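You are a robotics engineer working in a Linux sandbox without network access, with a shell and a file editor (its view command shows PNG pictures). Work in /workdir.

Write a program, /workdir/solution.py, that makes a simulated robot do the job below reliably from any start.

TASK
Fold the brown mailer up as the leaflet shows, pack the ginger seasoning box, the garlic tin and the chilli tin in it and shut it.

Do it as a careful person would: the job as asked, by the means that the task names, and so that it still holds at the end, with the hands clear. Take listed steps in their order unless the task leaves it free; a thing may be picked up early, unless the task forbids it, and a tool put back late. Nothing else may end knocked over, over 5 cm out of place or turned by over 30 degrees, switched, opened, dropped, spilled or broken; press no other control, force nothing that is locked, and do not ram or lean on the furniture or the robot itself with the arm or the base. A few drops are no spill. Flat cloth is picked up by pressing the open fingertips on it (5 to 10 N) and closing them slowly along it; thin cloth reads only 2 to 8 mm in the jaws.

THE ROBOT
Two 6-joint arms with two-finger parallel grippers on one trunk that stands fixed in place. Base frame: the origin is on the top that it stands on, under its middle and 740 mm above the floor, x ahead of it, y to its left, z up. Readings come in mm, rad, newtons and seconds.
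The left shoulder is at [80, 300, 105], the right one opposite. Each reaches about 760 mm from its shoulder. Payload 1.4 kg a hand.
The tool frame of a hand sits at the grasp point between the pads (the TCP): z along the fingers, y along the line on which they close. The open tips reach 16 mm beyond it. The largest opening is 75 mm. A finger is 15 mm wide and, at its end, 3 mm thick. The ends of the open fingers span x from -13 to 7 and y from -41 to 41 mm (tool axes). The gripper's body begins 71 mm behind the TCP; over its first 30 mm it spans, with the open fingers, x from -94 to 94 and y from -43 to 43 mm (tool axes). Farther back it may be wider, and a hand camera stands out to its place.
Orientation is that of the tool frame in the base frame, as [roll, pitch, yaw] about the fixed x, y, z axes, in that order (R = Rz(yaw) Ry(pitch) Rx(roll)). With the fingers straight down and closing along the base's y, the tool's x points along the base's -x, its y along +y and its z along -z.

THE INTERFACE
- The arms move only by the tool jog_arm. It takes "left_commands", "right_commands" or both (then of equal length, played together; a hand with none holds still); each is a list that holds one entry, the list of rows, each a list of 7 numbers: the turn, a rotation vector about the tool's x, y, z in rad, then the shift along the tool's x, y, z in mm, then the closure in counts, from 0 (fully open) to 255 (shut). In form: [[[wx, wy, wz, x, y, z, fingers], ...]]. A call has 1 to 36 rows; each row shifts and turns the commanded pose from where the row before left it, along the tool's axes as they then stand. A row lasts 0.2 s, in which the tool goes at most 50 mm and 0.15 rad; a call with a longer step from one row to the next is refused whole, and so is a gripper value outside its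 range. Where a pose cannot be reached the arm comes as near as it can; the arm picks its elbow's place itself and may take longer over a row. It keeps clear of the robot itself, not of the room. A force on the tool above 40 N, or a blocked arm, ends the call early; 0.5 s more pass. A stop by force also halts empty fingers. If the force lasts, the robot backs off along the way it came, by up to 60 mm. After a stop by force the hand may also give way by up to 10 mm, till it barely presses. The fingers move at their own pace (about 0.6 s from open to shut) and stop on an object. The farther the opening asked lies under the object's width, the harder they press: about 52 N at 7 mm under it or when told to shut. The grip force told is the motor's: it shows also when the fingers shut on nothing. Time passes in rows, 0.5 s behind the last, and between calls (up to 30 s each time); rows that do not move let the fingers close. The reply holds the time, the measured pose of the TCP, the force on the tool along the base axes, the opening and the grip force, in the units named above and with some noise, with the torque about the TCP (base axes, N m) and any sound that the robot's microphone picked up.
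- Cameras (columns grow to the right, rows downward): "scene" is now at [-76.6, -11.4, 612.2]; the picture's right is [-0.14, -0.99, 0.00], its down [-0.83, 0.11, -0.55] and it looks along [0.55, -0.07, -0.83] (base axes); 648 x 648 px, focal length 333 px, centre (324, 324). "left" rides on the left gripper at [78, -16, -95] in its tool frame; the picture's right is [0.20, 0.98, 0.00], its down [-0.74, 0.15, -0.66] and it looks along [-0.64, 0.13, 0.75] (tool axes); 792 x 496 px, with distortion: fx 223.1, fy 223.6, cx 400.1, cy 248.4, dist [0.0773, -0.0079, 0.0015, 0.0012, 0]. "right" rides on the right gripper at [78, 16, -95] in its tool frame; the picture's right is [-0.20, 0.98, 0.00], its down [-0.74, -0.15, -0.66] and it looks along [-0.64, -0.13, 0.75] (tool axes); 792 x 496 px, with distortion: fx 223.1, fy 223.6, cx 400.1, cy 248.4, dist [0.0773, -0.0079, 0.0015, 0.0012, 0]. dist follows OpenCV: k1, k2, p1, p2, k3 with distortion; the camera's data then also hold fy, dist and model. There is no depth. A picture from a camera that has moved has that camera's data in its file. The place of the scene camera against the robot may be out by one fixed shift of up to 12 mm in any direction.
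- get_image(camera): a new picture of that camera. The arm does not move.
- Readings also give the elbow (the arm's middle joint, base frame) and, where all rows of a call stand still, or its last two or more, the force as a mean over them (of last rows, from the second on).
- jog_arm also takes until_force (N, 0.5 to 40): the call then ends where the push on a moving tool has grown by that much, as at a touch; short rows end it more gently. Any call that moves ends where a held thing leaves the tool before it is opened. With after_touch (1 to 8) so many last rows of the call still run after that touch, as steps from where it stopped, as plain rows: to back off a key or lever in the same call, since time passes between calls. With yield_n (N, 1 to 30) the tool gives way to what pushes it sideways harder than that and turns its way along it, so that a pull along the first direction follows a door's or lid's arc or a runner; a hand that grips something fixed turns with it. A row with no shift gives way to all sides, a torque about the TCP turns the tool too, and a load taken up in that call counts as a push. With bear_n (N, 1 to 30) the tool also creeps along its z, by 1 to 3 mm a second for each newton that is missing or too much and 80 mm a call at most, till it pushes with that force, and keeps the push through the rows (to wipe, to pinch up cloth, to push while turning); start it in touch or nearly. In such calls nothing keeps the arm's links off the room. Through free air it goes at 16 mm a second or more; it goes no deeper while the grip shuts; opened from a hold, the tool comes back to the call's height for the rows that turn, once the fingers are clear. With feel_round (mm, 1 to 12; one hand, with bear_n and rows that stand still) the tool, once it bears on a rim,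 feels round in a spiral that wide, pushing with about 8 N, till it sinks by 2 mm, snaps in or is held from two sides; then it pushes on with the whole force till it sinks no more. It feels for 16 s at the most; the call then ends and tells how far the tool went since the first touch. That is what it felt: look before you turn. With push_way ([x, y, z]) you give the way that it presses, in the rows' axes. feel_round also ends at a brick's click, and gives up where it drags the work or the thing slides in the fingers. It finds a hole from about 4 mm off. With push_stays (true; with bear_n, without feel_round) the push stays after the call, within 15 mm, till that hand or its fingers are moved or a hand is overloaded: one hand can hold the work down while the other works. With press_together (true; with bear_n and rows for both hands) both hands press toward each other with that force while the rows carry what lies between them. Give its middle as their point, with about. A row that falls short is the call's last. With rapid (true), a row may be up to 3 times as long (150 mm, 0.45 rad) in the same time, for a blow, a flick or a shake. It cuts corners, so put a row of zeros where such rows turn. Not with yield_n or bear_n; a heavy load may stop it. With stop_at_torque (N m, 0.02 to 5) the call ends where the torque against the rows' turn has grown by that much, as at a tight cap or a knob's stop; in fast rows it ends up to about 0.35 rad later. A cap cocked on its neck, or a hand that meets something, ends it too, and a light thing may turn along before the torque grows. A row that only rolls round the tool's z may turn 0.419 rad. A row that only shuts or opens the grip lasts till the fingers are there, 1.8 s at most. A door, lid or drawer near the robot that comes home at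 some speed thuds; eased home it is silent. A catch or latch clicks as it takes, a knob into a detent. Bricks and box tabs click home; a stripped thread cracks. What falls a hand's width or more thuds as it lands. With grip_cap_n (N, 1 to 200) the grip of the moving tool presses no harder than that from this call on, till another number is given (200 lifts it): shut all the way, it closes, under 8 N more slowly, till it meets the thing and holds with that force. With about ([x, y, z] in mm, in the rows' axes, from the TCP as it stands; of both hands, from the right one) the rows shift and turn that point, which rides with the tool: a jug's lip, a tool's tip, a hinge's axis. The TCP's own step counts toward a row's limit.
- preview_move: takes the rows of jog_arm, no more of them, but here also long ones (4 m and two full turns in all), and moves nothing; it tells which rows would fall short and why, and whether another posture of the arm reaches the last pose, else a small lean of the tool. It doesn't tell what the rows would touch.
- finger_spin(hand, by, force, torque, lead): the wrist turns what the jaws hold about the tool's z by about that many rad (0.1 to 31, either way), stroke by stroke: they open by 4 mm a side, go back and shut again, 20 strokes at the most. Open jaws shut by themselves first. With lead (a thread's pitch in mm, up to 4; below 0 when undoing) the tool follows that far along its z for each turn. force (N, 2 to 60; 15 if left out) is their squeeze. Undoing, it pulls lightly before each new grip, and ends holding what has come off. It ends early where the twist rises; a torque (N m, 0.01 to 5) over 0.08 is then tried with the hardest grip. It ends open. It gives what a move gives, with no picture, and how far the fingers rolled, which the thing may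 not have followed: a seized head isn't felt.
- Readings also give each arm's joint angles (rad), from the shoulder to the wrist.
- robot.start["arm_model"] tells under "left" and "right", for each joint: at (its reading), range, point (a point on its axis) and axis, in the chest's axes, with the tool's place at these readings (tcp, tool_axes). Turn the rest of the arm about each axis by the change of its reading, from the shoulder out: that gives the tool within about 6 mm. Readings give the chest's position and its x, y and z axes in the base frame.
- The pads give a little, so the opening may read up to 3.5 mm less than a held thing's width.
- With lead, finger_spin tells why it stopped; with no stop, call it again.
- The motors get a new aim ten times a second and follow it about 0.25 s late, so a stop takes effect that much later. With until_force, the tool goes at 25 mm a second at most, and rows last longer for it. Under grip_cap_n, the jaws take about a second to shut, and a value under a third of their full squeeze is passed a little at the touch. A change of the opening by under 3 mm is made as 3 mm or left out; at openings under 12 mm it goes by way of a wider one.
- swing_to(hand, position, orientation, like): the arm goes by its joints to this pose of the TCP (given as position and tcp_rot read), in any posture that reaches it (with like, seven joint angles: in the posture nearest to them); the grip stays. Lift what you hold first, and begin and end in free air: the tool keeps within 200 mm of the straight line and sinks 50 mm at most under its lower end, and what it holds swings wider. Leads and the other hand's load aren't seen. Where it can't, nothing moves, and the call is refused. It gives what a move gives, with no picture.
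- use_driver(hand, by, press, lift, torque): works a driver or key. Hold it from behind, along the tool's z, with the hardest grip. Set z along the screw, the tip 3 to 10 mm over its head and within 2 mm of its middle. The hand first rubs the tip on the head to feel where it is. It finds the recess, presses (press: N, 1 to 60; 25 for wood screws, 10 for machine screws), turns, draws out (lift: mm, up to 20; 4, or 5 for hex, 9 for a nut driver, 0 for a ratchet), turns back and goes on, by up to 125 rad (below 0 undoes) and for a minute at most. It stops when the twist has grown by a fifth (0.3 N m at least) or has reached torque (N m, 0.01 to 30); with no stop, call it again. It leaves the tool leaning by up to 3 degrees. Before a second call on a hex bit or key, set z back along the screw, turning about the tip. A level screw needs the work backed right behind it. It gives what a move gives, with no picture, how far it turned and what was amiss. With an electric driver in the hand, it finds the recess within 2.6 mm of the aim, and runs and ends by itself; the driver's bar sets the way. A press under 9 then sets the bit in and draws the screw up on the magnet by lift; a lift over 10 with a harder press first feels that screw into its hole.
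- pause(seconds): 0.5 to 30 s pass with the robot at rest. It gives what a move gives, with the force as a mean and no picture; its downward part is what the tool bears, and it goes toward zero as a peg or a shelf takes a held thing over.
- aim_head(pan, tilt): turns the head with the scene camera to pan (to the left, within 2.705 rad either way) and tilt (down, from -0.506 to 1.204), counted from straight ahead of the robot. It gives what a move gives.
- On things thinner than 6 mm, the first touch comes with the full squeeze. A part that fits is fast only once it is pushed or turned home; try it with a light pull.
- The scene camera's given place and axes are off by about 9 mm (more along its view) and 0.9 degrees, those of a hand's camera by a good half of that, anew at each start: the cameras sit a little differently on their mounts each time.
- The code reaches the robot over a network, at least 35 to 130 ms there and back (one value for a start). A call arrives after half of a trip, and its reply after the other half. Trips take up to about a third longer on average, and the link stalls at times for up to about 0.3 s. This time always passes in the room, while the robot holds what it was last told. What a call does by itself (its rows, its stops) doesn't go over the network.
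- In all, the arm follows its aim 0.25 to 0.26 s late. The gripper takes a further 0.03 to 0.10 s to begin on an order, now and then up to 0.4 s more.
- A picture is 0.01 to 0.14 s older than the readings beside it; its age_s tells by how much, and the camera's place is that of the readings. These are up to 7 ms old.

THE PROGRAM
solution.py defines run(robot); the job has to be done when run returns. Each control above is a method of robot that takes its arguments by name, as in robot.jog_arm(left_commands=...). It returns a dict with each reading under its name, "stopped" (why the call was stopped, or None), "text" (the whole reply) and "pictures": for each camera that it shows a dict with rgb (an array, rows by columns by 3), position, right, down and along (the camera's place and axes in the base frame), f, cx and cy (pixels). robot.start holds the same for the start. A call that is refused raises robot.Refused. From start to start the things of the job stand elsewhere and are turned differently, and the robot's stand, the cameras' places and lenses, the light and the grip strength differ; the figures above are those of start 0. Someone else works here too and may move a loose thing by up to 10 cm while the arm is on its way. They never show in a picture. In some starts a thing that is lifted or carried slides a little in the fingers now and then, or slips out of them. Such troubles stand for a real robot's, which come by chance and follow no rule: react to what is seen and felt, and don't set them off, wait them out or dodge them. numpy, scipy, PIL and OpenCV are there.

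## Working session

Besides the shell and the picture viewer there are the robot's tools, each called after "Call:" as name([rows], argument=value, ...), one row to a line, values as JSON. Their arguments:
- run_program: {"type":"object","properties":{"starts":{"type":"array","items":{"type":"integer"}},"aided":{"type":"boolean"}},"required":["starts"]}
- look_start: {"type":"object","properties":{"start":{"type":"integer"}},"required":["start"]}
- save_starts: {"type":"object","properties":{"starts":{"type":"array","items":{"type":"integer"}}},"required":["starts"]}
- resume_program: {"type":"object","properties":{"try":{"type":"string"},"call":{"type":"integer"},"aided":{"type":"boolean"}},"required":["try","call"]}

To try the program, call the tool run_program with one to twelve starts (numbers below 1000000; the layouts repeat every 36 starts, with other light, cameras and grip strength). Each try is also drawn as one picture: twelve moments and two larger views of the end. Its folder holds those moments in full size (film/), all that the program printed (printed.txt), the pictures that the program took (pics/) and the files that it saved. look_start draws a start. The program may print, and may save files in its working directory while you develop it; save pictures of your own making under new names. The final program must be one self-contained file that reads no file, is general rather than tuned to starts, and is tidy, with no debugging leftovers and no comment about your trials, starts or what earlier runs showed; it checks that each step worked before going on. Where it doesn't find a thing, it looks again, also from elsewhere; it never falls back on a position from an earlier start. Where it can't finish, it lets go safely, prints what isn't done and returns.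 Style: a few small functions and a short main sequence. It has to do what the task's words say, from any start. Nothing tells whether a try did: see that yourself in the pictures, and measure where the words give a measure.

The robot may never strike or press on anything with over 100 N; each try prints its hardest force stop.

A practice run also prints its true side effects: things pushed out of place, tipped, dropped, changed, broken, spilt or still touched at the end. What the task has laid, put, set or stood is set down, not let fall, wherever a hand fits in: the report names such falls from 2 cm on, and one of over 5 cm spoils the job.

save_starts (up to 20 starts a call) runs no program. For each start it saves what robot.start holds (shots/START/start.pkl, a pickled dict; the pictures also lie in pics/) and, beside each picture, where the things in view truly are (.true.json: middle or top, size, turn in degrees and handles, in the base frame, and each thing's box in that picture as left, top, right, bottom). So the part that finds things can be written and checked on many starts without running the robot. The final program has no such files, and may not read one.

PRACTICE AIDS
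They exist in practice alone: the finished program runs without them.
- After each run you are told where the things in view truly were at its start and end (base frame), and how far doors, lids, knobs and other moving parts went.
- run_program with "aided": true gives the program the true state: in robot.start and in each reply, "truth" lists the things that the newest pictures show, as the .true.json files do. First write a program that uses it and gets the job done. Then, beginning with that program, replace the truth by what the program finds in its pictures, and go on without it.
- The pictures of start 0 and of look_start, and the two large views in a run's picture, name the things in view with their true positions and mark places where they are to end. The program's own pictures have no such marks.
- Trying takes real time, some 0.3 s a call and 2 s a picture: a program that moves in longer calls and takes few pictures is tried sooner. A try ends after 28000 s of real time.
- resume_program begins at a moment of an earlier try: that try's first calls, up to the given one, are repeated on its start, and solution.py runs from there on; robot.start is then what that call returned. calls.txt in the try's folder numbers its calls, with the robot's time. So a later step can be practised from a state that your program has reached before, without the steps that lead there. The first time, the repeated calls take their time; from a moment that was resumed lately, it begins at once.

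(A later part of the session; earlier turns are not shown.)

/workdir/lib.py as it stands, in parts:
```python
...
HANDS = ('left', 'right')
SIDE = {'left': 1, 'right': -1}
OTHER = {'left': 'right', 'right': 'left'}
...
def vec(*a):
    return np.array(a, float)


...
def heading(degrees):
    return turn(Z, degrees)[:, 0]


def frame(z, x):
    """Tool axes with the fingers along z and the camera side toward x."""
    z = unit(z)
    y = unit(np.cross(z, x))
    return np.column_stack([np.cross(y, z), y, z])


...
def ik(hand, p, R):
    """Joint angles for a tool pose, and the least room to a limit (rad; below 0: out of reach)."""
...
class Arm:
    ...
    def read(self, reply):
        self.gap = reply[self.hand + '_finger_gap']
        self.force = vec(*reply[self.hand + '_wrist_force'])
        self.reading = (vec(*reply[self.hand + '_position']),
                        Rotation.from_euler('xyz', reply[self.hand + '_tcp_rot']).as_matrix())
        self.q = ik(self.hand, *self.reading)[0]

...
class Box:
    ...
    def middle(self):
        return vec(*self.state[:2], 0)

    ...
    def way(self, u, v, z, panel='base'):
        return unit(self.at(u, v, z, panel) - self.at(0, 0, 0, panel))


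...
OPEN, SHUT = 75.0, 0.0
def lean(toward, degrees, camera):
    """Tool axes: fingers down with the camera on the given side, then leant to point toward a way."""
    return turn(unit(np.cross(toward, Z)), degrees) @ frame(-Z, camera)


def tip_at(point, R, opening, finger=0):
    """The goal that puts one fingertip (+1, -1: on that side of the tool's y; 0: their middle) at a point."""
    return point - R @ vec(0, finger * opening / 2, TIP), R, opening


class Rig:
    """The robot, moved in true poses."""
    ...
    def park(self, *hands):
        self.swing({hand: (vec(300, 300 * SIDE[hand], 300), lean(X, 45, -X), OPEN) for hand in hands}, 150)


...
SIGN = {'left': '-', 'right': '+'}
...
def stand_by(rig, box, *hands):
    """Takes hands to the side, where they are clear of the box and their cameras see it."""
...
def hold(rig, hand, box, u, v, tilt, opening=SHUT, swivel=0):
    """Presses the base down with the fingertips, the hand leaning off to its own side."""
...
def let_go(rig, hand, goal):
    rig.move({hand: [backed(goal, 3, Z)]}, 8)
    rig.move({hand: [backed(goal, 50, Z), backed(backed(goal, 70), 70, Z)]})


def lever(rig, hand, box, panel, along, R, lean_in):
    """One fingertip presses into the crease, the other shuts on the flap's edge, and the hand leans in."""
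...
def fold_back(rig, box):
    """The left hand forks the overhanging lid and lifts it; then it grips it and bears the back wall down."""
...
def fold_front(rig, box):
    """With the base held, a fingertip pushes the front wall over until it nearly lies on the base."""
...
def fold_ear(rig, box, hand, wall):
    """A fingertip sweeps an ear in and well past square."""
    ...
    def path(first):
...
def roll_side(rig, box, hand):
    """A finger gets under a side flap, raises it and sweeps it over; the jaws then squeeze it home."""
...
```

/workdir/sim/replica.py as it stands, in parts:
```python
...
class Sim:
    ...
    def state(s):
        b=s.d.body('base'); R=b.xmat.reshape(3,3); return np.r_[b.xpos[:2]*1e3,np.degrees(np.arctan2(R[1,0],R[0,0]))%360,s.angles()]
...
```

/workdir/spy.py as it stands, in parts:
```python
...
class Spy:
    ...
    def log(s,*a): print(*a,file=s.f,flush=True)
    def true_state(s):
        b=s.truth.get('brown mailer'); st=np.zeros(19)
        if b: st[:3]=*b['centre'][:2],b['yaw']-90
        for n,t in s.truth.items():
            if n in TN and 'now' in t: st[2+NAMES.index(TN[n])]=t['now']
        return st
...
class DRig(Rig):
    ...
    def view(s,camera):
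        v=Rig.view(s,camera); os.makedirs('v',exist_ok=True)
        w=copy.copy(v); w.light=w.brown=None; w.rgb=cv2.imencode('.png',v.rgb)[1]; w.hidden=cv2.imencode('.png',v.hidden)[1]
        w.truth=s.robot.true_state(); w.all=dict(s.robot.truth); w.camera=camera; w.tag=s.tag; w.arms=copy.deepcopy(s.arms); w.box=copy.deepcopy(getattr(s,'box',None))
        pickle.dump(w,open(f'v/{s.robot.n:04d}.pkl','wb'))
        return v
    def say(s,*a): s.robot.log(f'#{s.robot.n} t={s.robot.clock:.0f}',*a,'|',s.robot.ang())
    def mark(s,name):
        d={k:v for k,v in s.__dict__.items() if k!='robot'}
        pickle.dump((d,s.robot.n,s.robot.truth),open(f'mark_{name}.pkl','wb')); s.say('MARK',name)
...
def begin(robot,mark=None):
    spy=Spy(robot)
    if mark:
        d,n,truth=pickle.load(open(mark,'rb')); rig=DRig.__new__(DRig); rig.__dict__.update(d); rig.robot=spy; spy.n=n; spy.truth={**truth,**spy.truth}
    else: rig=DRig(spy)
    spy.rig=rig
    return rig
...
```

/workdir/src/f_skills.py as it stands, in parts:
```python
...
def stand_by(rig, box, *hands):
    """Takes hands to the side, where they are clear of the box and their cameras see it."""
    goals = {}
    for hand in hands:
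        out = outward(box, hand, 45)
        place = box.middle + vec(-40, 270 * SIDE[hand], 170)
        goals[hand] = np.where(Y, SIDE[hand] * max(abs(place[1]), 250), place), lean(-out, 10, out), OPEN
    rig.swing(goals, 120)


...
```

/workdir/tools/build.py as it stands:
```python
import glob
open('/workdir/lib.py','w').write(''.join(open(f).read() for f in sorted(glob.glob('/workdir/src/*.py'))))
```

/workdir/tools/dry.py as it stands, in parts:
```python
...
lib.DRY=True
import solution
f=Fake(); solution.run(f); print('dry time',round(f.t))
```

View /workdir/out/a.png

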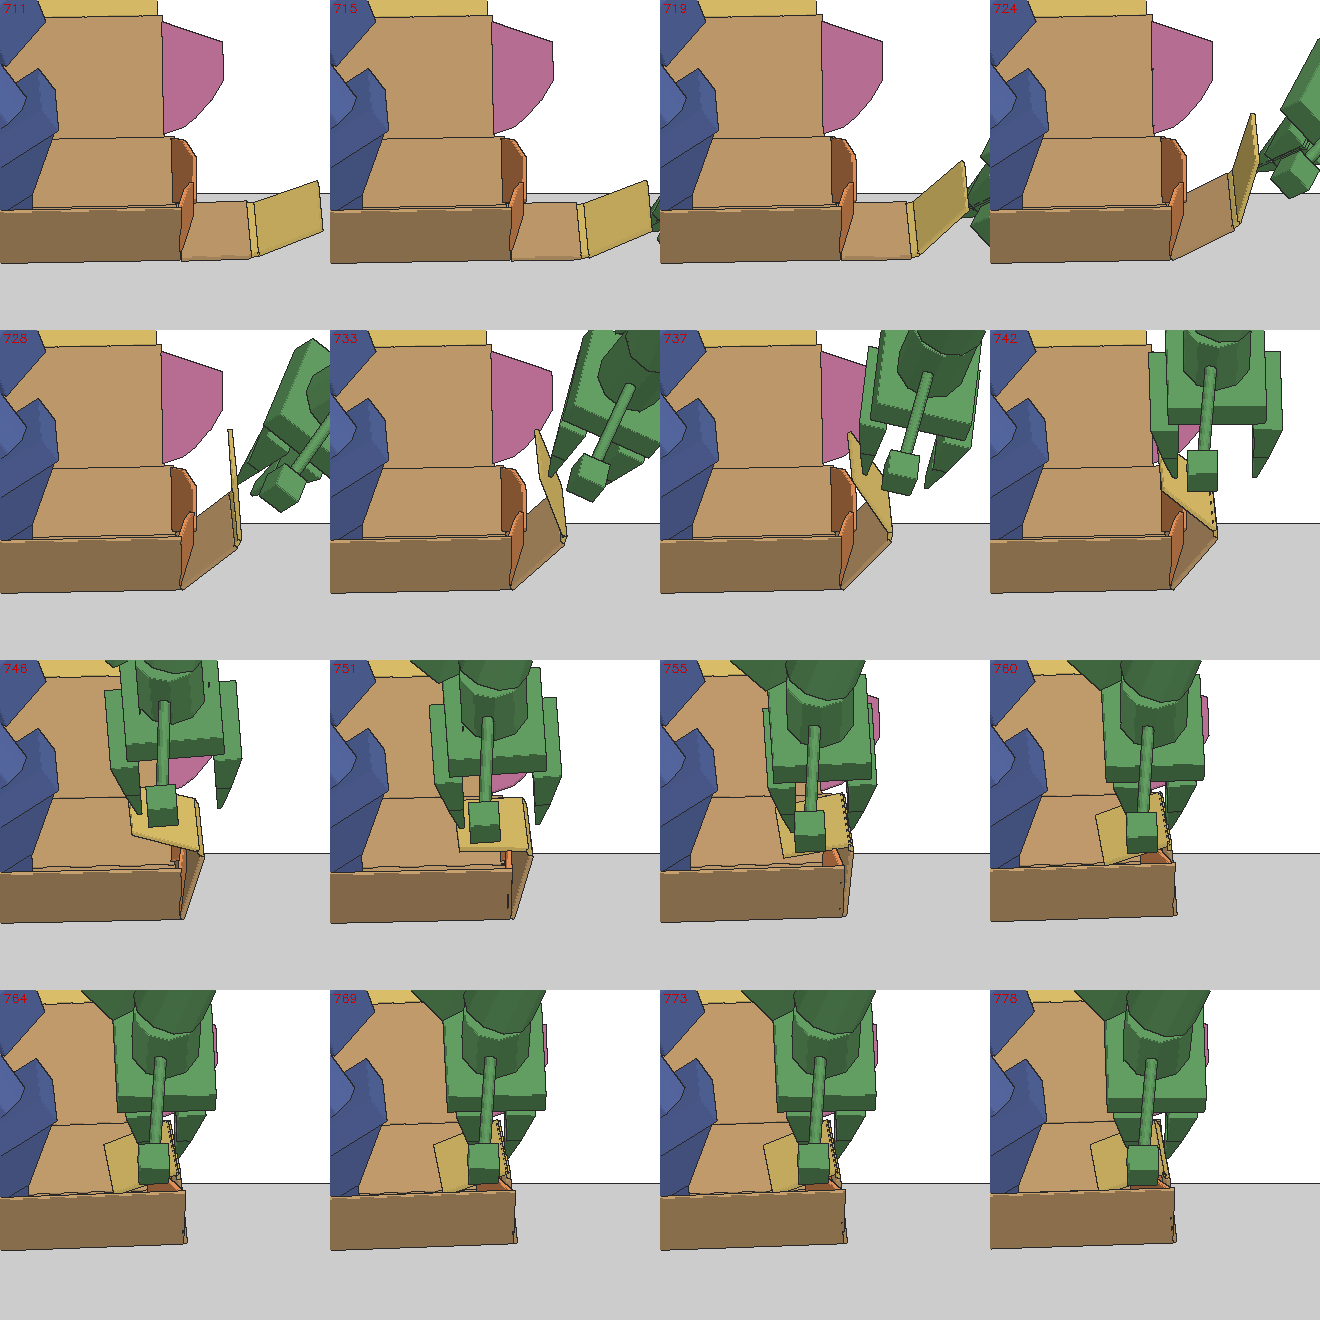

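```bash
cd /workdir
cat >> spy.py <<'E'
def resume(robot,mark):
    rig=begin(robot,mark)
    for a in rig.arms.values():
        if not hasattr(a,'trim'): a.trim=np.zeros(6)
    if not hasattr(rig,'off'):
        rig.off=rig.box.state[:3]-rig.robot.true_state()[:3]; rig.off[2]=(rig.off[2]+180)%360-180
        if getattr(lib,'DRY',0): rig.off*=0
    return rig
def sync(rig,box,cam='scene'):
    if cam: rig.view(cam)
    if getattr(lib,'DRY',0): return True
    box.state[:]=rig.robot.true_state(); box.state[:3]+=rig.off; box.state[2]%=360
    return True
E
cat > solution.py <<'E'
import sys; sys.path.insert(0,'/workdir')
from spy import *
@guarded
def run(robot):
    rig=resume(robot,f'/workdir/runs/018_start{START}/mark_placed.pkl'); box=rig.box; rig.loud=True
    rig.say('off',rig.off); sync(rig,box)
    for h in HANDS:
        rig.tag='lever'; n='inner'+SIGN[h]
        for i in range(3):
            lever(rig,h,box,n,0,frame(-Z,box.way(1,0,0)),22); stand_by(rig,box,h); sync(rig,box); rig.say(n)
            if box[n]>12 or getattr(lib,'DRY',0): break
    rig.mark('levered'); rig.view('left'); rig.view('right')
    rig.tag='back'; fold_back(rig,box); stand_by(rig,box,'left'); sync(rig,box); rig.mark('back'); rig.view('left'); rig.view('right')
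    if getattr(lib,'DRY',0): box['back']=70
    rig.tag='front'; fold_front(rig,box); stand_by(rig,box,*HANDS); sync(rig,box); rig.mark('front'); rig.view('left'); rig.view('right')
    for h in HANDS:
        rig.tag='hold'; g=hold(rig,OTHER[h],box,0,30,35)
        for w in('front','back'):
            sync(rig,box); rig.tag=w+' ear'; fold_ear(rig,box,h,w)
        rig.tag='letgo'; let_go(rig,OTHER[h],g); stand_by(rig,box,*HANDS); sync(rig,box)
    rig.mark('ears'); rig.view('left'); rig.view('right')
    rig.tag='hold'; g=hold(rig,'left',box,0,40,35); sync(rig,box); rig.mark('held'); rig.tag='roll'; roll_side(rig,box,'right'); sync(rig,box); rig.say('end')
E
sed -i 's/^import solution/import spy\n_r=spy.Spy.true_state\nimport solution/' tools/dry.py; python3 tools/dry.py 20 | tail -5; python3 tools/dry.py 23 | tail -5; tail -3 /tmp/dry_start20/log.txt | cut -c1-200
```

```text
dry time 205
  File "/workdir/lib.py", line 577, in swing
    raise Failed(f'the {hand} arm cannot reach {np.round(p)}')
lib.Failed: the left arm cannot reach [182. 276. 170.]

dry time 14
#210 roll R(182,-81,-43) e(-73,9,-63) F(-1,0,0) g0  | T(246,115,2)15 
#211 roll R(238,-86,16) e(-16,5,-86) F(-1,0,0) g35  | T(246,115,2)15 
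#212 t=205 end | T(246,115,2)15 
```

```bash
cd /workdir; python3 - <<'E'
s=open('spy.py').read()
s=s.replace("        if getattr(lib,'DRY',0): rig.off*=0\n","        if getattr(lib,'DRY',0): rig.off*=0\n    if getattr(lib,'DRY',0):\n        for h,a in rig.arms.items(): robot.P[h]=[*a.told,a.opening]\n")
open('spy.py','w').write(s)
s=open('src/f_skills.py').read()
s=s.replace("""        place = box.middle + vec(-40, 270 * SIDE[hand], 170)
        goals[hand] = np.where(Y, SIDE[hand] * max(abs(place[1]), 250), place), lean(-out, 10, out), OPEN
""","""        place = vec(max(box.middle[0] - 40, 240), SIDE[hand] * max(270 + SIDE[hand] * box.middle[1], 250), 170)
        goals[hand] = place, lean(-out, 10, out), OPEN
""")
open('src/f_skills.py','w').write(s)
E
python3 tools/build.py; python3 tools/dry.py 20 | tail -5; python3 tools/dry.py 23 | tail -5; tail -3 /tmp/dry_start23/log.txt | cut -c1-200; grep -n "MARK placed" runs/018_start2*/log.txt
```

```text
dry time 183
dry time 184
#194 roll R(220,-87,21) e(0,2,0) F(-1,0,0) g0  | T(229,201,2)347 
#195 roll R(218,-90,104) e(-1,-1,1) F(-1,0,0) g35  | T(229,201,2)347 
#196 t=184 end | T(229,201,2)347 
runs/018_start20/log.txt:34:#93 t=201 MARK placed | T(266,5,2)179 fr=62
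runs/018_start23/log.txt:42:#99 t=219 MARK placed | T(220,5,2)179 fr=64
```

Call:
resume_program(try="018_start20", call=93, aided=true)

```text
start 20: the program ran to its end; ended at 479 s after 134 calls; force stops 0; side effects: kit box is still touched; picture: runs/021_start20/film.png
truly, at the start (base frame, mm): brown mailer middle [246.0, 115.0, 2.0], turned 105.0 degrees; ginger seasoning box middle [297.0, 403.0, 17.0], turned 33.0 degrees; brown mailer inside top [243.0, 114.0, 3.0], turned 105.0 degrees; garlic tin middle [248.0, 478.0, 17.0], turned 33.0 degrees; chilli tin middle [199.0, 553.0, 17.0], turned 33.0 degrees; brown mailer right front ear middle [300.0, 253.0, 2.0], turned to -0.0 degrees (shut 90.0, open 0.0); brown mailer front wall middle [331.0, 137.0, 2.0], turned to 0.0 degrees (shut 90.0, open 0.0); brown mailer right outer wall middle [213.0, 241.0, 2.0], turned to -0.0 degrees (shut 90.0, open 0.0); brown mailer right wall top middle [204.0, 274.0, 2.0], turned to 0.0 degrees (shut 90.0, open 0.0); brown mailer right inner wall middle [196.0, 307.0, 2.0], turned to 0.0 degrees (shut 90.0, open 0.0); white prep board middle [248.0, 478.0, 4.0], turned 33.0 degrees; brown mailer left inner wall middle [297.0, -78.0, 2.0], turned to 0.0 degrees (shut 90.0, open 0.0); brown mailer left wall top middle [288.0, -44.0, 2.0], turned to 0.0 degrees (shut 90.0, open 0.0); brown mailer left front ear middle [361.0, 21.0, 2.0], turned to -0.0 degrees (shut 90.0, open 0.0); brown mailer right back ear middle [132.0, 209.0, 2.0], turned to 0.0 degrees (shut 90.0, open 0.0); brown mailer left outer wall middle [280.0, -11.0, 2.0], turned to -0.0 degrees (shut 90.0, open 0.0)
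truly, at the end (base frame, mm): brown mailer middle [271.0, 1.0, 2.0], turned -86.0 degrees; ginger seasoning box middle [300.0, 404.0, 17.0], turned 34.0 degrees; brown mailer inside top [275.0, 1.0, 3.0], turned -86.0 degrees; garlic tin middle [250.0, 479.0, 17.0], turned 34.0 degrees; brown mailer left front ear middle [217.0, 101.0, 38.0], turned to 69.0 degrees (shut 90.0, open 0.0); brown mailer left back ear middle [318.0, 109.0, 40.0], turned to 68.9 degrees (shut 90.0, open 0.0); brown mailer left outer wall middle [262.0, 131.0, 2.0], turned to 0.1 degrees (shut 90.0, open 0.0); brown mailer front wall middle [202.0, -4.0, 30.0], turned to 67.0 degrees (shut 90.0, open 0.0); brown mailer back wall middle [345.0, 6.0, 27.0], turned to 54.7 degrees (shut 90.0, open 0.0); brown mailer right back ear middle [333.0, -99.0, 40.0], turned to 67.6 degrees (shut 90.0, open 0.0); brown mailer right front ear middle [211.0, -123.0, 29.0], turned to -1.0 degrees (shut 90.0, open 0.0); brown mailer left wall top middle [259.0, 166.0, 2.0], turned to -0.1 degrees (shut 90.0, open 0.0); brown mailer right outer wall middle [280.0, -129.0, 2.0], turned to 0.0 degrees (shut 90.0, open 0.0); brown mailer right lid wing middle [403.0, -100.0, 98.0], turned to -0.5 degrees (shut 90.0, open 0.0); brown mailer right wall top middle [282.0, -163.0, 3.0], turned to 19.5 degrees (shut 90.0, open 0.0); brown mailer right inner wall middle [284.0, -193.0, 20.0], turned to 11.4 degrees (shut 90.0, open 0.0)
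truly, parts that move: brown mailer right front ear turns from 90 (shut) to 0 (open) degrees: -0 at the start, -1.2 to -0 on the way, -1 at the end; brown mailer front wall turns from 90 (shut) to 0 (open) degrees: 0 at the start, 0 to 134.7 on the way, 67 at the end; brown mailer right outer wall turns from 90 (shut) to 0 (open) degrees: -0 at the start, -0.1 to 2.2 on the way, 0 at the end; brown mailer right wall top turns from 90 (shut) to 0 (open) degrees: 0 at the start, -1.5 to 19.5 on the way, 19.5 at the end; brown mailer right inner wall turns from 90 (shut) to 0 (open) degrees: 0 at the start, -0.1 to 33.2 on the way, 11.4 at the end; brown mailer left inner wall turns from 90 (shut) to 0 (open) degrees: 0 at the start, -0.1 to 34 on the way, 11.1 at the end; brown mailer left wall top turns from 90 (shut) to 0 (open) degrees: 0 at the start, -0.5 to 1.8 on the way, -0.1 at the end; brown mailer left front ear turns from 90 (shut) to 0 (open) degrees: -0 at the start, -1.2 to 135.7 on the way, 69 at the end
```

```bash
cd /workdir; cat runs/021_start20/printed.txt | tail; cut -c1-210 runs/021_start20/log.txt
```

```text
#93 t=201 off [ 1.  -1.5  0.6] | T(266,5,2)179 fr?62
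#95 lever L(269,206,71) e(1,-1,-1) F(0,1,1) g75  | T(266,5,2)179 fr=62
#96 lever L(268,206,6) e(-1,-1,0) F(-1,0,1) g75  | T(266,5,2)179 fr=62
#97 lever L(268,209,-2) e(-7,-8,7) F(0,-1,24) g75  | T(266,5,2)179 fr=62
#98 lever L(267,207,-2) e(-8,-9,6) F(1,0,25) g63  | T(266,9,2)179 fr=62
#99 lever L(267,203,13) e(-13,15,13) F(-1,2,18) g58  | T(265,9,2)179 fr=62 to-=2 in-=24
#100 lever L(272,208,82) e(3,1,-1) F(0,0,-1) g74  | T(266,8,2)179 fr=62 in-=6
#101 lever L(242,272,155) e(1,0,0) F(0,0,-1) g74  | T(266,8,2)179 fr=62 in-=6
#102 t=220 inner- | T(266,8,2)179 fr=62 in-=6
#103 lever L(270,209,72) e(1,0,0) F(1,0,1) g74  | T(266,8,2)179 fr=62 in-=6
#104 lever L(269,209,5) e(0,0,0) F(0,0,1) g74  | T(266,8,2)179 fr=62 in-=6
#105 lever L(268,212,-3) e(-7,-7,6) F(1,0,24) g74  | T(266,8,2)179 fr=62 in-=6
#106 lever L(267,210,-3) e(-7,-9,6) F(0,0,25) g62  | T(266,12,2)179 fr=62 in-=6
#107 lever L(268,206,12) e(-12,15,13) F(0,1,18) g58  | T(266,12,2)179 fr=62 in-=31
#108 lever L(271,211,82) e(2,1,-1) F(0,0,-1) g74  | T(266,11,2)179 fr=62 in-=9
#109 lever L(242,274,154) e(0,-1,0) F(0,-1,0) g74  | T(266,11,2)179 fr=62 in-=9
#110 t=239 inner- | T(266,11,2)179 fr=62 in-=9
#111 lever L(269,212,71) e(0,0,-1) F(-2,0,0) g74  | T(266,11,2)179 fr=62 in-=9
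#112 lever L(268,212,6) e(-1,0,0) F(0,0,2) g74  | T(266,11,2)179 fr=62 in-=9
#113 lever L(268,214,-2) e(-7,-7,6) F(1,0,24) g74  | T(266,11,2)179 fr=62 in-=9
#114 lever L(268,213,-2) e(-7,-9,6) F(0,2,26) g62  | T(265,15,2)179 fr=62 in-=9
#115 lever L(267,209,12) e(-13,15,13) F(2,1,19) g57  | T(265,15,2)179 fr=62 in-=34
#116 lever L(272,214,82) e(3,1,-1) F(0,0,-1) g74  | T(266,14,2)179 fr=62 in-=11
#117 lever L(242,277,155) e(0,0,0) F(1,-1,-1) g74  | T(266,14,2)179 fr=62 in-=11
#118 t=259 inner- | T(266,14,2)179 fr=62 in-=11
#119 lever R(265,-189,71) e(-1,2,0) F(0,0,1) g75  | T(266,14,2)179 fr=62 in-=11
#120 lever R(264,-189,5) e(-1,1,-1) F(0,1,2) g75  | T(266,14,2)179 fr=62 in-=11
#121 lever R(265,-189,5) e(0,1,0) F(-1,-1,0) g75  | T(266,14,2)179 fr=62 in-=11
#122 lever R(267,-190,5) e(2,1,-1) F(-2,0,0) g75  | T(266,14,2)179 fr=62 in-=11
#123 lever R(266,-190,5) e(1,0,-1) F(2,1,0) g75  | T(266,14,2)179 fr=62 in-=11
#124 lever R(266,-195,-2) e(-5,6,7) F(1,-3,24) g75  | T(266,14,2)179 fr=62 in-=11
#125 lever R(266,-190,-2) e(-5,10,7) F(0,-1,18) g58  | T(265,12,2)179 fr=62 in-=11
#126 lever R(267,-185,13) e(-11,-16,14) F(0,-2,15) g57  | T(265,12,2)179 fr=62 in+=25 in-=11
#127 lever R(267,-194,85) e(1,-3,2) F(1,1,0) g74  | T(265,13,2)179 fr=62 in+=6 in-=11
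#128 lever R(241,-256,156) e(-1,-1,2) F(0,1,0) g74  | T(265,13,2)179 fr?62 in+=6 in-=11
#129 t=278 inner+ | T(265,13,2)179 fr?62 in+=6 in-=11
#130 lever R(264,-191,72) e(0,0,0) F(0,0,1) g74  | T(265,13,2)179 fr=62 in+=6 in-=11
#131 lever R(265,-191,5) e(0,0,0) F(1,0,2) g74  | T(265,13,2)179 fr=62 in+=6 in-=11
#132 lever R(264,-194,-2) e(-6,7,6) F(1,-2,24) g73  | T(265,13,2)179 fr=62 in+=6 in-=11
#133 lever R(264,-192,-2) e(-6,10,6) F(-1,-1,21) g59  | T(265,10,2)179 fr=62 to+=-2 in+=6 in-=11
#134 lever R(264,-187,13) e(-13,-16,14) F(1,-3,16) g58  | T(265,10,2)179 fr=62 in+=30 in-=11
#135 lever R(265,-193,83) e(1,-1,0) F(0,0,0) g75  | T(266,11,2)179 fr=62 in+=8 in-=11
#136 lever R(242,-257,156) e(0,0,1) F(-1,0,-1) g75  | T(266,11,2)179 fr?62 in+=8 in-=11
#137 t=298 inner+ | T(266,11,2)179 fr?62 in+=8 in-=11
#138 lever R(266,-192,72) e(1,1,0) F(-1,0,1) g75  | T(266,11,2)179 fr=62 in+=8 in-=11
#139 lever R(266,-193,5) e(0,0,0) F(0,0,1) g75  | T(266,11,2)179 fr=62 in+=8 in-=11
#140 lever R(266,-195,-3) e(-5,8,6) F(2,-3,24) g75  | T(266,11,2)179 fr=62 in+=8 in-=11
#141 lever R(265,-193,-2) e(-6,10,6) F(0,-2,24) g61  | T(265,7,2)179 fr=62 in+=9 in-=11
#142 lever R(265,-189,12) e(-13,-16,13) F(1,-2,19) g57  | T(265,7,2)179 fr=62 in+=33 in-=11
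#143 lever R(266,-194,84) e(1,0,1) F(0,0,-1) g73  | T(266,8,2)179 fr=62 in+=10 in-=11
#144 lever R(242,-258,155) e(0,0,0) F(0,-1,-1) g73  | T(266,8,2)179 fr?62 in+=10 in-=11
#145 t=316 inner+ | T(266,8,2)179 fr?62 in+=10 in-=11
#145 t=316 MARK levered | T(266,8,2)179 fr?62 in+=10 in-=11
#148 back R(211,-48,110) e(0,0,0) F(0,1,1) g0  | T(266,8,2)179 fr=62 in+=10 in-=11
#149 back R(242,-20,12) e(0,-1,0) F(0,0,1) g0  | T(266,8,2)179 fr=62 in+=10 in-=11
#150 back R(238,-26,-2) e(20,29,24) F(-5,-6,25) g0  | T(266,9,2)179 fr=62 in+=10 in-=11
#151 back L(415,181,78) e(0,2,-1) F(-3,-1,0) g70  | T(266,9,2)179 fr=62 in+=10 in-=11
#152 back L(410,80,17) e(-4,1,-2) F(3,1,-2) g70  | T(266,9,2)179 fr=62 in+?10 in-?11 wi-=3
#153 back L(289,94,81) e(6,1,1) F(2,2,0) g21  | T(267,9,2)179 fr=62 ba=108 li=4 in+?10 in-?11 wi-=4
#154 back L(303,93,85) e(15,1,2) F(3,-1,0) g2  | T(267,9,2)179 fr=62 ba=105 li=-3 in+?10 in-?11 wi-=-2
#155 back L(292,93,81) e(19,0,4) F(3,5,7) g2  | T(267,9,2)179 fr=62 ba=113 li=-8 in+?10 in-?11 wi-=-7
#156 back L(291,93,79) e(15,-4,9) F(-2,7,14) g2  | T(267,9,2)179 fr=62 ba=116 li=-11 in+?10 in-?11 wi-=-8
#157 back R(243,-18,12) e(1,0,1) F(0,0,-2) g0  | T(267,8,2)179 fr=61 ba=116 li=-11 in+?10 in-?11 wi-=-8
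#158 back R(209,-46,131) e(2,6,4) F(0,-1,-1) g0  | T(264,7,2)178 fr?61 ba=113 li=-8 in+?10 in-=11 wi-=-8
#159 back R(243,-262,154) e(1,0,-1) F(-1,0,-1) g75  | T(264,6,2)179 fr=61 ba=112 li=-8 in+?10 in-=11 wi-=-8
#160 back L(260,89,65) e(9,-10,15) F(-1,3,8) g3  | T(254,3,2)176 fr=61 ba=134 li=-8 in+?10 in-=11 wi-=-14
#161 back L(332,94,89) e(3,2,-2) F(-1,0,0) g2  | T(274,2,4)184 t1 fr=61 ba=86 li=2 in+=10 in-=11
#162 back L(335,196,90) e(5,1,-1) F(-2,-2,-1) g50  | T(270,1,2)184 fr?61 ba=69 in+=10 in-=11
#163 back L(243,274,154) e(1,-1,0) F(0,0,-2) g75  | T(270,1,2)184 fr?61 ba?69 in+=10 in-=11
#164 t=363 MARK back | T(270,1,2)184 fr?61 ba?69 in+=10 in-=11
#167 front R(298,-93,117) e(-1,0,0) F(-2,-1,-2) g0  | T(270,1,2)184 fr=61 ba=69 in+=10 in-=11
#168 front R(295,-62,11) e(-1,-1,-1) F(0,-1,0) g0  | T(270,1,2)184 fr=61 ba=69 in+=10 in-=11
#169 front R(291,-66,0) e(7,15,11) F(-1,-3,22) g0  | T(270,1,2)184 fr=61 ba=69 in+=10 in-=11
#170 front L(168,53,110) e(1,0,0) F(1,-1,1) g0  | T(270,1,2)184 fr=61 ba=69 in+=10 in-?11
#171 front L(242,59,38) e(-8,-3,0) F(-4,0,4) g0  | T(271,2,2)184 fr=135 ba=69 in+=10 in-?11
#172 front L(185,49,127) e(4,-6,1) F(-1,0,0) g0  | T(271,2,2)184 fr=69 ba=69 in+=10 in-?11
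#173 front R(296,-60,11) e(0,1,1) F(1,0,0) g0  | T(271,2,2)184 fr=69 ba=69 in+=10 in-?11
#174 front R(304,-95,137) e(5,3,0) F(0,0,-1) g0  | T(271,2,2)184 fr=69 ba=69 in+?10 in-?11
#175 front L(242,267,154) e(0,-1,-1) F(-1,1,-2) g75 R(242,-269,154) e(0,0,0) F(1,-1,1) g75  | T(271,2,2)184 fr?69 ba?69 in+=10 in-=11
#176 t=384 MARK front | T(271,2,2)184 fr?69 ba?69 in+=10 in-=11
#179 hold R(275,-63,116) e(-2,1,0) F(0,-1,1) g0  | T(271,2,2)184 fr=69 ba=69 in+=10 in-=11
#180 hold R(274,-30,12) e(0,-1,0) F(1,0,2) g0  | T(271,2,2)184 fr=69 ba=69 in+=10 in-?11
#181 hold R(270,-36,-1) e(8,18,12) F(-1,-4,24) g0  | T(271,2,2)184 fr=69 ba=69 in+=10 in-?11
   TEXT ["left hand out of reach, approached as far as the arm can: row 9 (row 9: the arm would meet the robot's body; short by 6.0 mm and 0.07 rad)"]
#183 front ear L(174,192,70) e(5,10,7) F(1,0,2) g0 STOP out of reach | T(271,2,2)184 fr=69 ba=69 in+?10 in-=11
#184 front ear L(236,63,34) e(4,-1,1) F(2,0,1) g0  | T(271,2,2)184 fr=67 ba=69 in+?10 fe-=136 in-=11
#185 front ear L(238,170,79) e(10,-2,-1) F(0,-1,-1) g0  | T(271,2,2)184 fr=67 ba=69 in+?10 fe-=69 in-=11
#187 back ear L(349,201,59) e(5,-1,2) F(-2,-2,0) g0  | T(271,2,2)184 fr=67 ba=69 in+?10 fe-?69 in-=11
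#188 back ear L(305,68,37) e(4,-2,2) F(0,1,2) g0  | T(271,2,2)184 fr=67 ba=64 in+?10 fe-=69 be-=135 in-?11
#189 back ear L(289,181,72) e(8,-1,0) F(0,-1,-1) g0  | T(271,2,2)184 fr=67 ba=58 in+?10 fe-=69 be-=69 in-=11
#190 letgo R(275,-28,11) e(0,1,1) F(1,2,0) g0  | T(271,2,2)184 fr=67 ba=58 in+?10 fe-=69 be-=69 in-=11
#191 letgo R(282,-66,135) e(4,3,1) F(-1,0,-1) g0  | T(271,2,2)184 fr?67 ba?58 in+?10 fe-=69 be-=69 in-=11
#192 letgo L(246,268,155) e(3,-1,1) F(1,0,-2) g75 R(241,-268,153) e(-1,-1,-1) F(0,0,1) g75  | T(271,2,2)184 fr?67 ba?58 in+=10 fe-=69 be-=69 in-=11
#194 hold L(269,64,118) e(1,-1,2) F(0,0,1) g0  | T(271,2,2)184 fr=67 ba=58 in+=10 fe-=69 be-=69 in-=11
#195 hold L(274,30,15) e(4,-1,3) F(1,0,1) g0  | T(271,2,2)184 fr=67 ba=58 in+?10 fe-=69 be-=69 in-=11
#196 hold L(273,30,13) e(3,-1,1) F(-1,1,1) g0  | T(271,2,2)184 fr=67 ba=58 in+?10 fe-=69 be-=69 in-=11
#197 hold L(270,31,11) e(1,1,-1) F(0,2,-1) g0  | T(271,2,2)184 fr=67 ba=58 in+?10 fe-=69 be-=69 in-=11
#198 hold L(266,36,0) e(12,-21,14) F(0,3,24) g0  | T(271,2,2)184 fr=67 ba=58 in+?10 fe-=69 be-=69 in-=11
   TEXT ["right hand out of reach, approached as far as the arm can: row 9 (row 9: the arm would meet the robot's body; short by 8.0 mm and 0.122 rad)"]
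#200 front ear R(206,-209,69) e(8,-12,8) F(0,1,1) g0 STOP out of reach | T(271,2,2)184 fr=67 ba=58 in+=10 fe-=69 be-=69 in-?11
   TEXT ["right hand out of reach, approached as far as the arm can: row 1 (row 1: the arm would meet the robot's body; short by 18.0 mm and 0.052 rad)"]
#201 front ear R(206,-208,70) e(-35,-138,38) F(-1,0,1) g0 STOP out of reach | T(271,2,2)184 fr=67 ba=58 in+=10 fe-=69 be-=69 in-?11
#202 front ear R(258,-176,78) e(4,0,-2) F(-1,0,0) g0  | T(271,2,2)184 fr=67 ba=58 in+=10 fe-=69 be-=69 in-?11
#204 back ear R(378,-187,50) e(1,0,-1) F(-3,1,0) g0  | T(271,2,2)184 fr=67 ba=58 in+=10 fe-=69 be-=69 in-?11
#205 back ear R(317,-62,38) e(0,1,0) F(2,0,0) g0  | T(271,2,2)184 fr=67 ba=60 be+=133 in+?10 fe-=69 be-=69 in-?11
#206 back ear R(322,-176,73) e(6,0,-3) F(-1,0,0) g0  | T(271,2,2)184 fr=67 ba=55 be+=68 in+=10 fe-=69 be-=69 in-?11
#207 letgo L(271,27,13) e(2,-3,3) F(0,1,-2) g0  | T(271,1,2)184 fr=67 ba=55 be+=68 in+=10 fe-=69 be-=69 in-?11
#208 letgo L(270,66,136) e(3,-4,2) F(-1,0,-1) g0  | T(271,1,2)184 fr?67 ba?55 be+=68 in+=10 fe-=69 be-=69 in-?11
#209 letgo L(243,268,154) e(1,-1,0) F(-1,0,-1) g75 R(243,-267,154) e(1,1,0) F(0,-1,-1) g75  | T(271,1,2)184 fr?67 ba?55 be+=68 in+=10 fe-=69 be-=69 in-=11
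#210 t=449 MARK ears | T(271,1,2)184 fr?67 ba?55 be+=68 in+=10 fe-=69 be-=69 in-=11
#213 hold L(267,74,117) e(1,0,1) F(0,0,0) g0  | T(271,1,2)184 fr=67 ba=55 be+?68 in+=10 fe-=69 be-=69 in-=11
#214 hold L(273,39,14) e(4,0,2) F(1,0,2) g0  | T(271,1,2)184 fr=67 ba=55 be+=68 in+?10 fe-=69 be-=69 in-=11
#215 hold L(270,38,12) e(1,-1,0) F(1,1,1) g0  | T(271,1,2)184 fr=67 ba=55 be+=68 in+?10 fe-=69 be-=69 in-=11
#216 hold L(265,44,0) e(12,-21,14) F(-2,4,23) g0  | T(271,1,2)184 fr=67 ba=55 be+=68 in+?10 fe-=69 be-=69 in-=11
#217 t=458 MARK held | T(271,1,2)184 fr=67 ba=55 be+=68 in+?10 fe-=69 be-=69 in-=11
#218 roll R(292,-250,70) e(0,0,-2) F(2,0,0) g0  | T(271,1,2)184 fr=67 ba=55 be+?68 in+=10 fe-=69 be-=69 in-=11
#219 roll R(292,-248,7) e(0,2,-1) F(1,-1,0) g0  | T(271,1,2)184 fr=67 ba=55 be+?68 in+=10 fe-=69 be-=69 in-=11
#220 roll R(293,-249,7) e(1,0,0) F(-1,1,0) g0  | T(271,1,2)184 fr=67 ba=55 be+?68 in+=10 fe-=69 be-=69 in-=11
#221 roll R(289,-212,6) e(0,0,-1) F(-1,-3,0) g0  | T(271,1,2)184 fr=67 ba=55 be+=68 ou+=2 to+=4 in+=17 fe-=69 be-=69 in-?11
#222 roll R(281,-94,92) e(1,-2,2) F(0,-2,-1) g70  | T(271,1,2)184 fr=67 ba=55 be+=68 to+=20 in+?17 fe-=69 be-=69 in-?11
#223 roll R(279,-104,26) e(2,-2,3) F(0,2,-1) g32  | T(271,1,2)184 fr=67 ba=55 be+=68 to+=20 in+=11 fe-=69 be-=69 in-?11
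#224 roll R(281,-98,24) e(2,-3,2) F(1,1,1) g12  | T(271,1,2)184 fr=67 ba=55 be+=68 to+=20 in+=11 fe-=69 be-=69 in-?11
#225 roll R(281,-97,24) e(2,-2,3) F(1,2,0) g0  | T(271,1,2)184 fr=67 ba=55 be+=68 to+=20 in+=11 fe-=69 be-=69 in-?11
#226 roll R(283,-98,106) e(3,-2,3) F(0,0,-1) g35  | T(271,1,2)184 fr=67 ba=55 be+=68 to+=20 in+?11 fe-=69 be-=69 in-?11
#227 t=479 end | T(271,1,2)184 fr=67 ba=55 be+=68 to+=20 in+?11 fe-=69 be-=69 in-?11
```

```bash
cd /workdir
cat > solution.py <<'E'
import sys; sys.path.insert(0,'/workdir')
from spy import *
@guarded
def run(robot):
    rig=resume(robot,f'/workdir/runs/021_start20/mark_ears.pkl'); box=rig.box; rig.loud=False
    rig.tag='hold'; g=hold(rig,'right',box,0,40,35); sync(rig,box); rig.mark('held'); rig.tag='roll'; rig.loud=True
    mv=rig.move
    def move(paths,pace=30,**k):
        (h,gs),=paths.items()
        for x in gs:
            r=mv({h:[x]},pace,**k)
            if x[0][2]>30 or x[2]>5: rig.view('scene')
        return r
    rig.move=move
    roll_side(rig,box,'left'); sync(rig,box); rig.view('left'); rig.say('end')
E
python3 tools/dry.py 20 | tail -5
```

```text
dry time 33
```

Call:
resume_program(try="021_start20", call=210, aided=true)

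```text
start 20: the program ran to its end; ended at 484 s after 36 calls; force stops 0; side effects: kit box is still touched; picture: runs/022_start20/film.png
truly, at the start (base frame, mm): brown mailer middle [246.0, 115.0, 2.0], turned 105.0 degrees; ginger seasoning box middle [297.0, 403.0, 17.0], turned 33.0 degrees; brown mailer inside top [243.0, 114.0, 3.0], turned 105.0 degrees; garlic tin middle [248.0, 478.0, 17.0], turned 33.0 degrees; chilli tin middle [199.0, 553.0, 17.0], turned 33.0 degrees; brown mailer right front ear middle [300.0, 253.0, 2.0], turned to -0.0 degrees (shut 90.0, open 0.0); brown mailer front wall middle [331.0, 137.0, 2.0], turned to 0.0 degrees (shut 90.0, open 0.0); brown mailer right outer wall middle [213.0, 241.0, 2.0], turned to -0.0 degrees (shut 90.0, open 0.0); brown mailer right wall top middle [204.0, 274.0, 2.0], turned to 0.0 degrees (shut 90.0, open 0.0); brown mailer right inner wall middle [196.0, 307.0, 2.0], turned to 0.0 degrees (shut 90.0, open 0.0); white prep board middle [248.0, 478.0, 4.0], turned 33.0 degrees; brown mailer left inner wall middle [297.0, -78.0, 2.0], turned to 0.0 degrees (shut 90.0, open 0.0); brown mailer left wall top middle [288.0, -44.0, 2.0], turned to 0.0 degrees (shut 90.0, open 0.0); brown mailer left front ear middle [361.0, 21.0, 2.0], turned to -0.0 degrees (shut 90.0, open 0.0); brown mailer right back ear middle [132.0, 209.0, 2.0], turned to 0.0 degrees (shut 90.0, open 0.0); brown mailer left outer wall middle [280.0, -11.0, 2.0], turned to -0.0 degrees (shut 90.0, open 0.0)
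truly, at the end (base frame, mm): brown mailer middle [271.0, 2.0, 2.0], turned -86.0 degrees; ginger seasoning box middle [300.0, 404.0, 17.0], turned 34.0 degrees; brown mailer inside top [275.0, 2.0, 3.0], turned -86.0 degrees; garlic tin middle [250.0, 479.0, 17.0], turned 34.0 degrees; brown mailer right back ear middle [333.0, -99.0, 40.0], turned to 67.5 degrees (shut 90.0, open 0.0); brown mailer right outer wall middle [280.0, -128.0, 2.0], turned to 0.1 degrees (shut 90.0, open 0.0); brown mailer left front ear middle [217.0, 102.0, 38.0], turned to 69.1 degrees (shut 90.0, open 0.0); brown mailer front wall middle [202.0, -3.0, 30.0], turned to 67.2 degrees (shut 90.0, open 0.0); brown mailer back wall middle [345.0, 7.0, 27.0], turned to 54.7 degrees (shut 90.0, open 0.0); brown mailer right front ear middle [211.0, -123.0, 29.0], turned to -1.1 degrees (shut 90.0, open 0.0); brown mailer left back ear middle [318.0, 109.0, 40.0], turned to 68.9 degrees (shut 90.0, open 0.0); brown mailer right wall top middle [282.0, -163.0, 2.0], turned to -0.4 degrees (shut 90.0, open 0.0); brown mailer left outer wall middle [262.0, 131.0, 2.0], turned to 0.1 degrees (shut 90.0, open 0.0); brown mailer left wall top middle [259.0, 166.0, 2.0], turned to -0.1 degrees (shut 90.0, open 0.0); brown mailer left lid wing middle [387.0, 120.0, 98.0], turned to -0.6 degrees (shut 90.0, open 0.0); brown mailer right inner wall middle [285.0, -197.0, 7.0], turned to 10.3 degrees (shut 90.0, open 0.0)
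truly, parts that move: brown mailer right front ear turns from 90 (shut) to 0 (open) degrees: -0 at the start, -1.2 to -0 on the way, -1.1 at the end; brown mailer front wall turns from 90 (shut) to 0 (open) degrees: 0 at the start, 0 to 134.7 on the way, 67.2 at the end; brown mailer right outer wall turns from 90 (shut) to 0 (open) degrees: -0 at the start, -0.1 to 0.1 on the way, 0.1 at the end; brown mailer right wall top turns from 90 (shut) to 0 (open) degrees: 0 at the start, -1.5 to 1.2 on the way, -0.4 at the end; brown mailer right inner wall turns from 90 (shut) to 0 (open) degrees: 0 at the start, -0.1 to 33.2 on the way, 10.3 at the end; brown mailer left inner wall turns from 90 (shut) to 0 (open) degrees: 0 at the start, -0.1 to 34 on the way, 11.1 at the end; brown mailer left wall top turns from 90 (shut) to 0 (open) degrees: 0 at the start, -0.5 to 1.8 on the way, -0.1 at the end; brown mailer left front ear turns from 90 (shut) to 0 (open) degrees: -0 at the start, -1.2 to 135.7 on the way, 69.1 at the end
```

```bash
cd /workdir; cut -c1-210 runs/022_start20/log.txt; ls runs/022_start20/v
```

```text
#214 t=456 MARK held | T(271,1,2)184 fr=67 ba=55 be+=68 in+=10 fe-=69 be-=69 in-?11
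   TEXT ["left hand out of reach, approached as far as the arm can: row 12 (row 12: the arm would meet the robot's body; short by 2.0 mm and 0.105 rad)"]
#215 roll L(255,247,76) e(4,-2,5) F(0,1,1) g0 STOP out of reach | T(271,1,2)184 fr=67 ba=55 be+=68 in+=10 fe-?69 be-?69 in-=11
   TEXT ["left hand out of reach, approached as far as the arm can: row 1 (row 1: the arm would meet the robot's body; short by 22.0 mm and 0.052 rad)"]
#216 roll L(255,247,76) e(4,-2,70) F(1,0,2) g0 STOP out of reach | T(271,1,2)184 fr=67 ba=55 be+=68 in+=10 fe-?69 be-?69 in-=11
   TEXT ["left hand out of reach, approached as far as the arm can: row 1 (row 1: the arm would meet the robot's body; short by 11.0 mm and 0.035 rad)"]
#217 roll L(255,247,76) e(1,36,70) F(0,1,1) g0 STOP out of reach | T(271,1,2)184 fr=67 ba=55 be+=68 in+=10 fe-?69 be-?69 in-=11
   TEXT ["left hand out of reach, approached as far as the arm can: row 1 (row 1: the arm would meet the robot's body; short by 8.0 mm and 0.017 rad)"]
#218 roll L(256,241,72) e(0,47,50) F(1,2,1) g0 STOP out of reach | T(271,1,2)184 fr=67 ba=55 be+=68 in+=10 fe-?69 be-?69 in-=11
#220 roll L(256,185,46) e(-1,-2,1) F(0,1,1) g0  | T(271,1,2)184 fr=67 ba=55 be+=68 in+?10 fe-=69 be-=69 in-=11
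#222 roll L(259,173,68) e(2,-1,3) F(0,1,-1) g0  | T(271,2,2)184 fr=67 ba=55 be+=68 in+=10 fe-=69 be-=69 in-=11
#224 roll L(259,158,82) e(0,-2,2) F(-1,0,-2) g0  | T(271,2,2)184 fr=67 ba=55 be+=68 in+=10 fe-=69 be-=69 in-=11
#226 roll L(262,148,87) e(1,-2,0) F(0,1,-1) g30  | T(271,2,2)184 fr=67 ba=55 be+=68 in+=10 fe-=69 be-=69 in-=11
#228 roll L(263,140,95) e(1,-3,1) F(0,2,0) g70  | T(271,2,2)184 fr=67 ba=55 be+=68 in+?10 fe-=69 be-=69 in-=11
#230 roll L(265,88,91) e(0,-2,1) F(0,0,-1) g70  | T(271,2,2)184 fr=67 ba=55 be+=68 in+?10 fe-=69 be-=69 in-?11
#232 roll L(261,98,57) e(-1,0,1) F(0,0,1) g66  | T(271,2,2)184 fr=67 ba=55 be+=68 in+?10 fe-=69 be-=69 in-=11
#234 roll L(261,96,39) e(-1,1,1) F(0,0,1) g48  | T(271,2,2)184 fr=67 ba=55 be+=68 in+?10 fe-=69 be-=69 in-=11
#236 roll L(262,100,25) e(1,-1,1) F(0,-2,0) g32  | T(271,2,2)184 fr=67 ba=55 be+=68 in+=10 fe-=69 be-=69 in-=11
#238 roll L(265,94,23) e(1,0,2) F(2,-1,0) g12  | T(271,2,2)184 fr=68 ba=55 be+=68 in+=10 fe-=84 be-=69 in-=11
#240 roll L(265,94,23) e(1,0,2) F(1,-2,3) g2  | T(271,2,2)184 fr=68 ba=55 be+=68 in+=10 fe-=90 be-=69 in-=11
#241 roll L(266,94,23) e(1,-1,1) F(1,-2,0) g35  | T(271,2,2)184 fr=68 ba=55 be+=68 in+=10 fe-=71 be-=69 in-=11
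#243 roll L(266,91,104) e(2,-3,1) F(1,0,-2) g35  | T(271,2,2)184 fr=67 ba=55 be+=68 in+=10 fe-=69 be-=69 in-?11
#246 t=484 end | T(271,2,2)184 fr=67 ba=55 be+=68 in+=10 fe-=69 be-=69 in-?11
0214.pkl
0219.pkl
0221.pkl
0223.pkl
0225.pkl
0227.pkl
0229.pkl
0231.pkl
0233.pkl
0235.pkl
0237.pkl
0239.pkl
0242.pkl
0244.pkl
0245.pkl
0246.pkl
```

```bash
cd /workdir; cat > solution.py <<'E'
import sys; sys.path.insert(0,'/workdir')
from spy import *
def rows(cur,poses,g):
    out=[]; p0,R0=cur
    for p,R in poses:
        out.append([*map(float,log(R0.T@R)),*map(float,R0.T@(p-p0)),g]); p0,R0=p,R
    return [out]
def ok(h,poses):
    n=0
    for p,R in poses:
        if ik(h,p,R)[1]<0.04: break
        n+=1
    return n
@guarded
def run(robot):
    rig=Rig(robot); rig.park(*HANDS); rng=np.random.default_rng(START); U=rng.uniform; out=[]; t0=time.time()
    cur={h:rig.arms[h].told for h in HANDS}
    while len(out)<(5 if getattr(lib,'DRY',0) else 260):
        g=int(rng.choice([0,255]))
        if START%2==0:
            h=HANDS[rng.integers(2)]; R=lean(heading(U(-110,110)),U(0,62),heading(U(0,360))); y=SIDE[h]*U(-60,380); z=U(5,130)
            d=heading(180+U(-30,30)); P={h:[tip_at(vec(370,y,z)+d*8*i,R,0)[:2] for i in range(36)]}; n=ok(h,P[h])
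        else:
            h=HANDS[rng.integers(2)]; o=OTHER[h]; x=U(250,380)
            Ro=lean(heading(SIDE[h]*90+U(-70,70)),U(0,55),heading(U(0,360))); R=lean(heading(-SIDE[h]*90+U(-110,110)),U(0,50),heading(U(0,360)))
            a=vec(x+U(-70,70),SIDE[h]*280,U(5,110)); b=tip_at(vec(x,SIDE[o]*U(0,60),U(5,70)),Ro,0)[:2]
            P={h:[tip_at(a-SIDE[h]*Y*9*i,R,0)[:2] for i in range(36)],o:[b]*36}; n=min(ok(h,P[h]),ok(o,P[o]))
        if n<14: continue
        P={k:v[:n] for k,v in P.items()}
        try: r=robot.preview_move(**{k+'_commands':rows(cur[k],v,g) for k,v in P.items()})['text']
        except robot.Refused as e: r='REFUSED '+str(e)
        out.append((h,P,g,r))
        if time.time()-t0>420: break
    pickle.dump(out,open('prev.pkl','wb')); print(len(out),time.time()-t0)
E
python3 tools/dry.py 20 | tail -5;python3 tools/dry.py 21 | tail -5
```

```text
5 0.038781166076660156
dry time 2
5 0.1235039234161377
dry time 2
```

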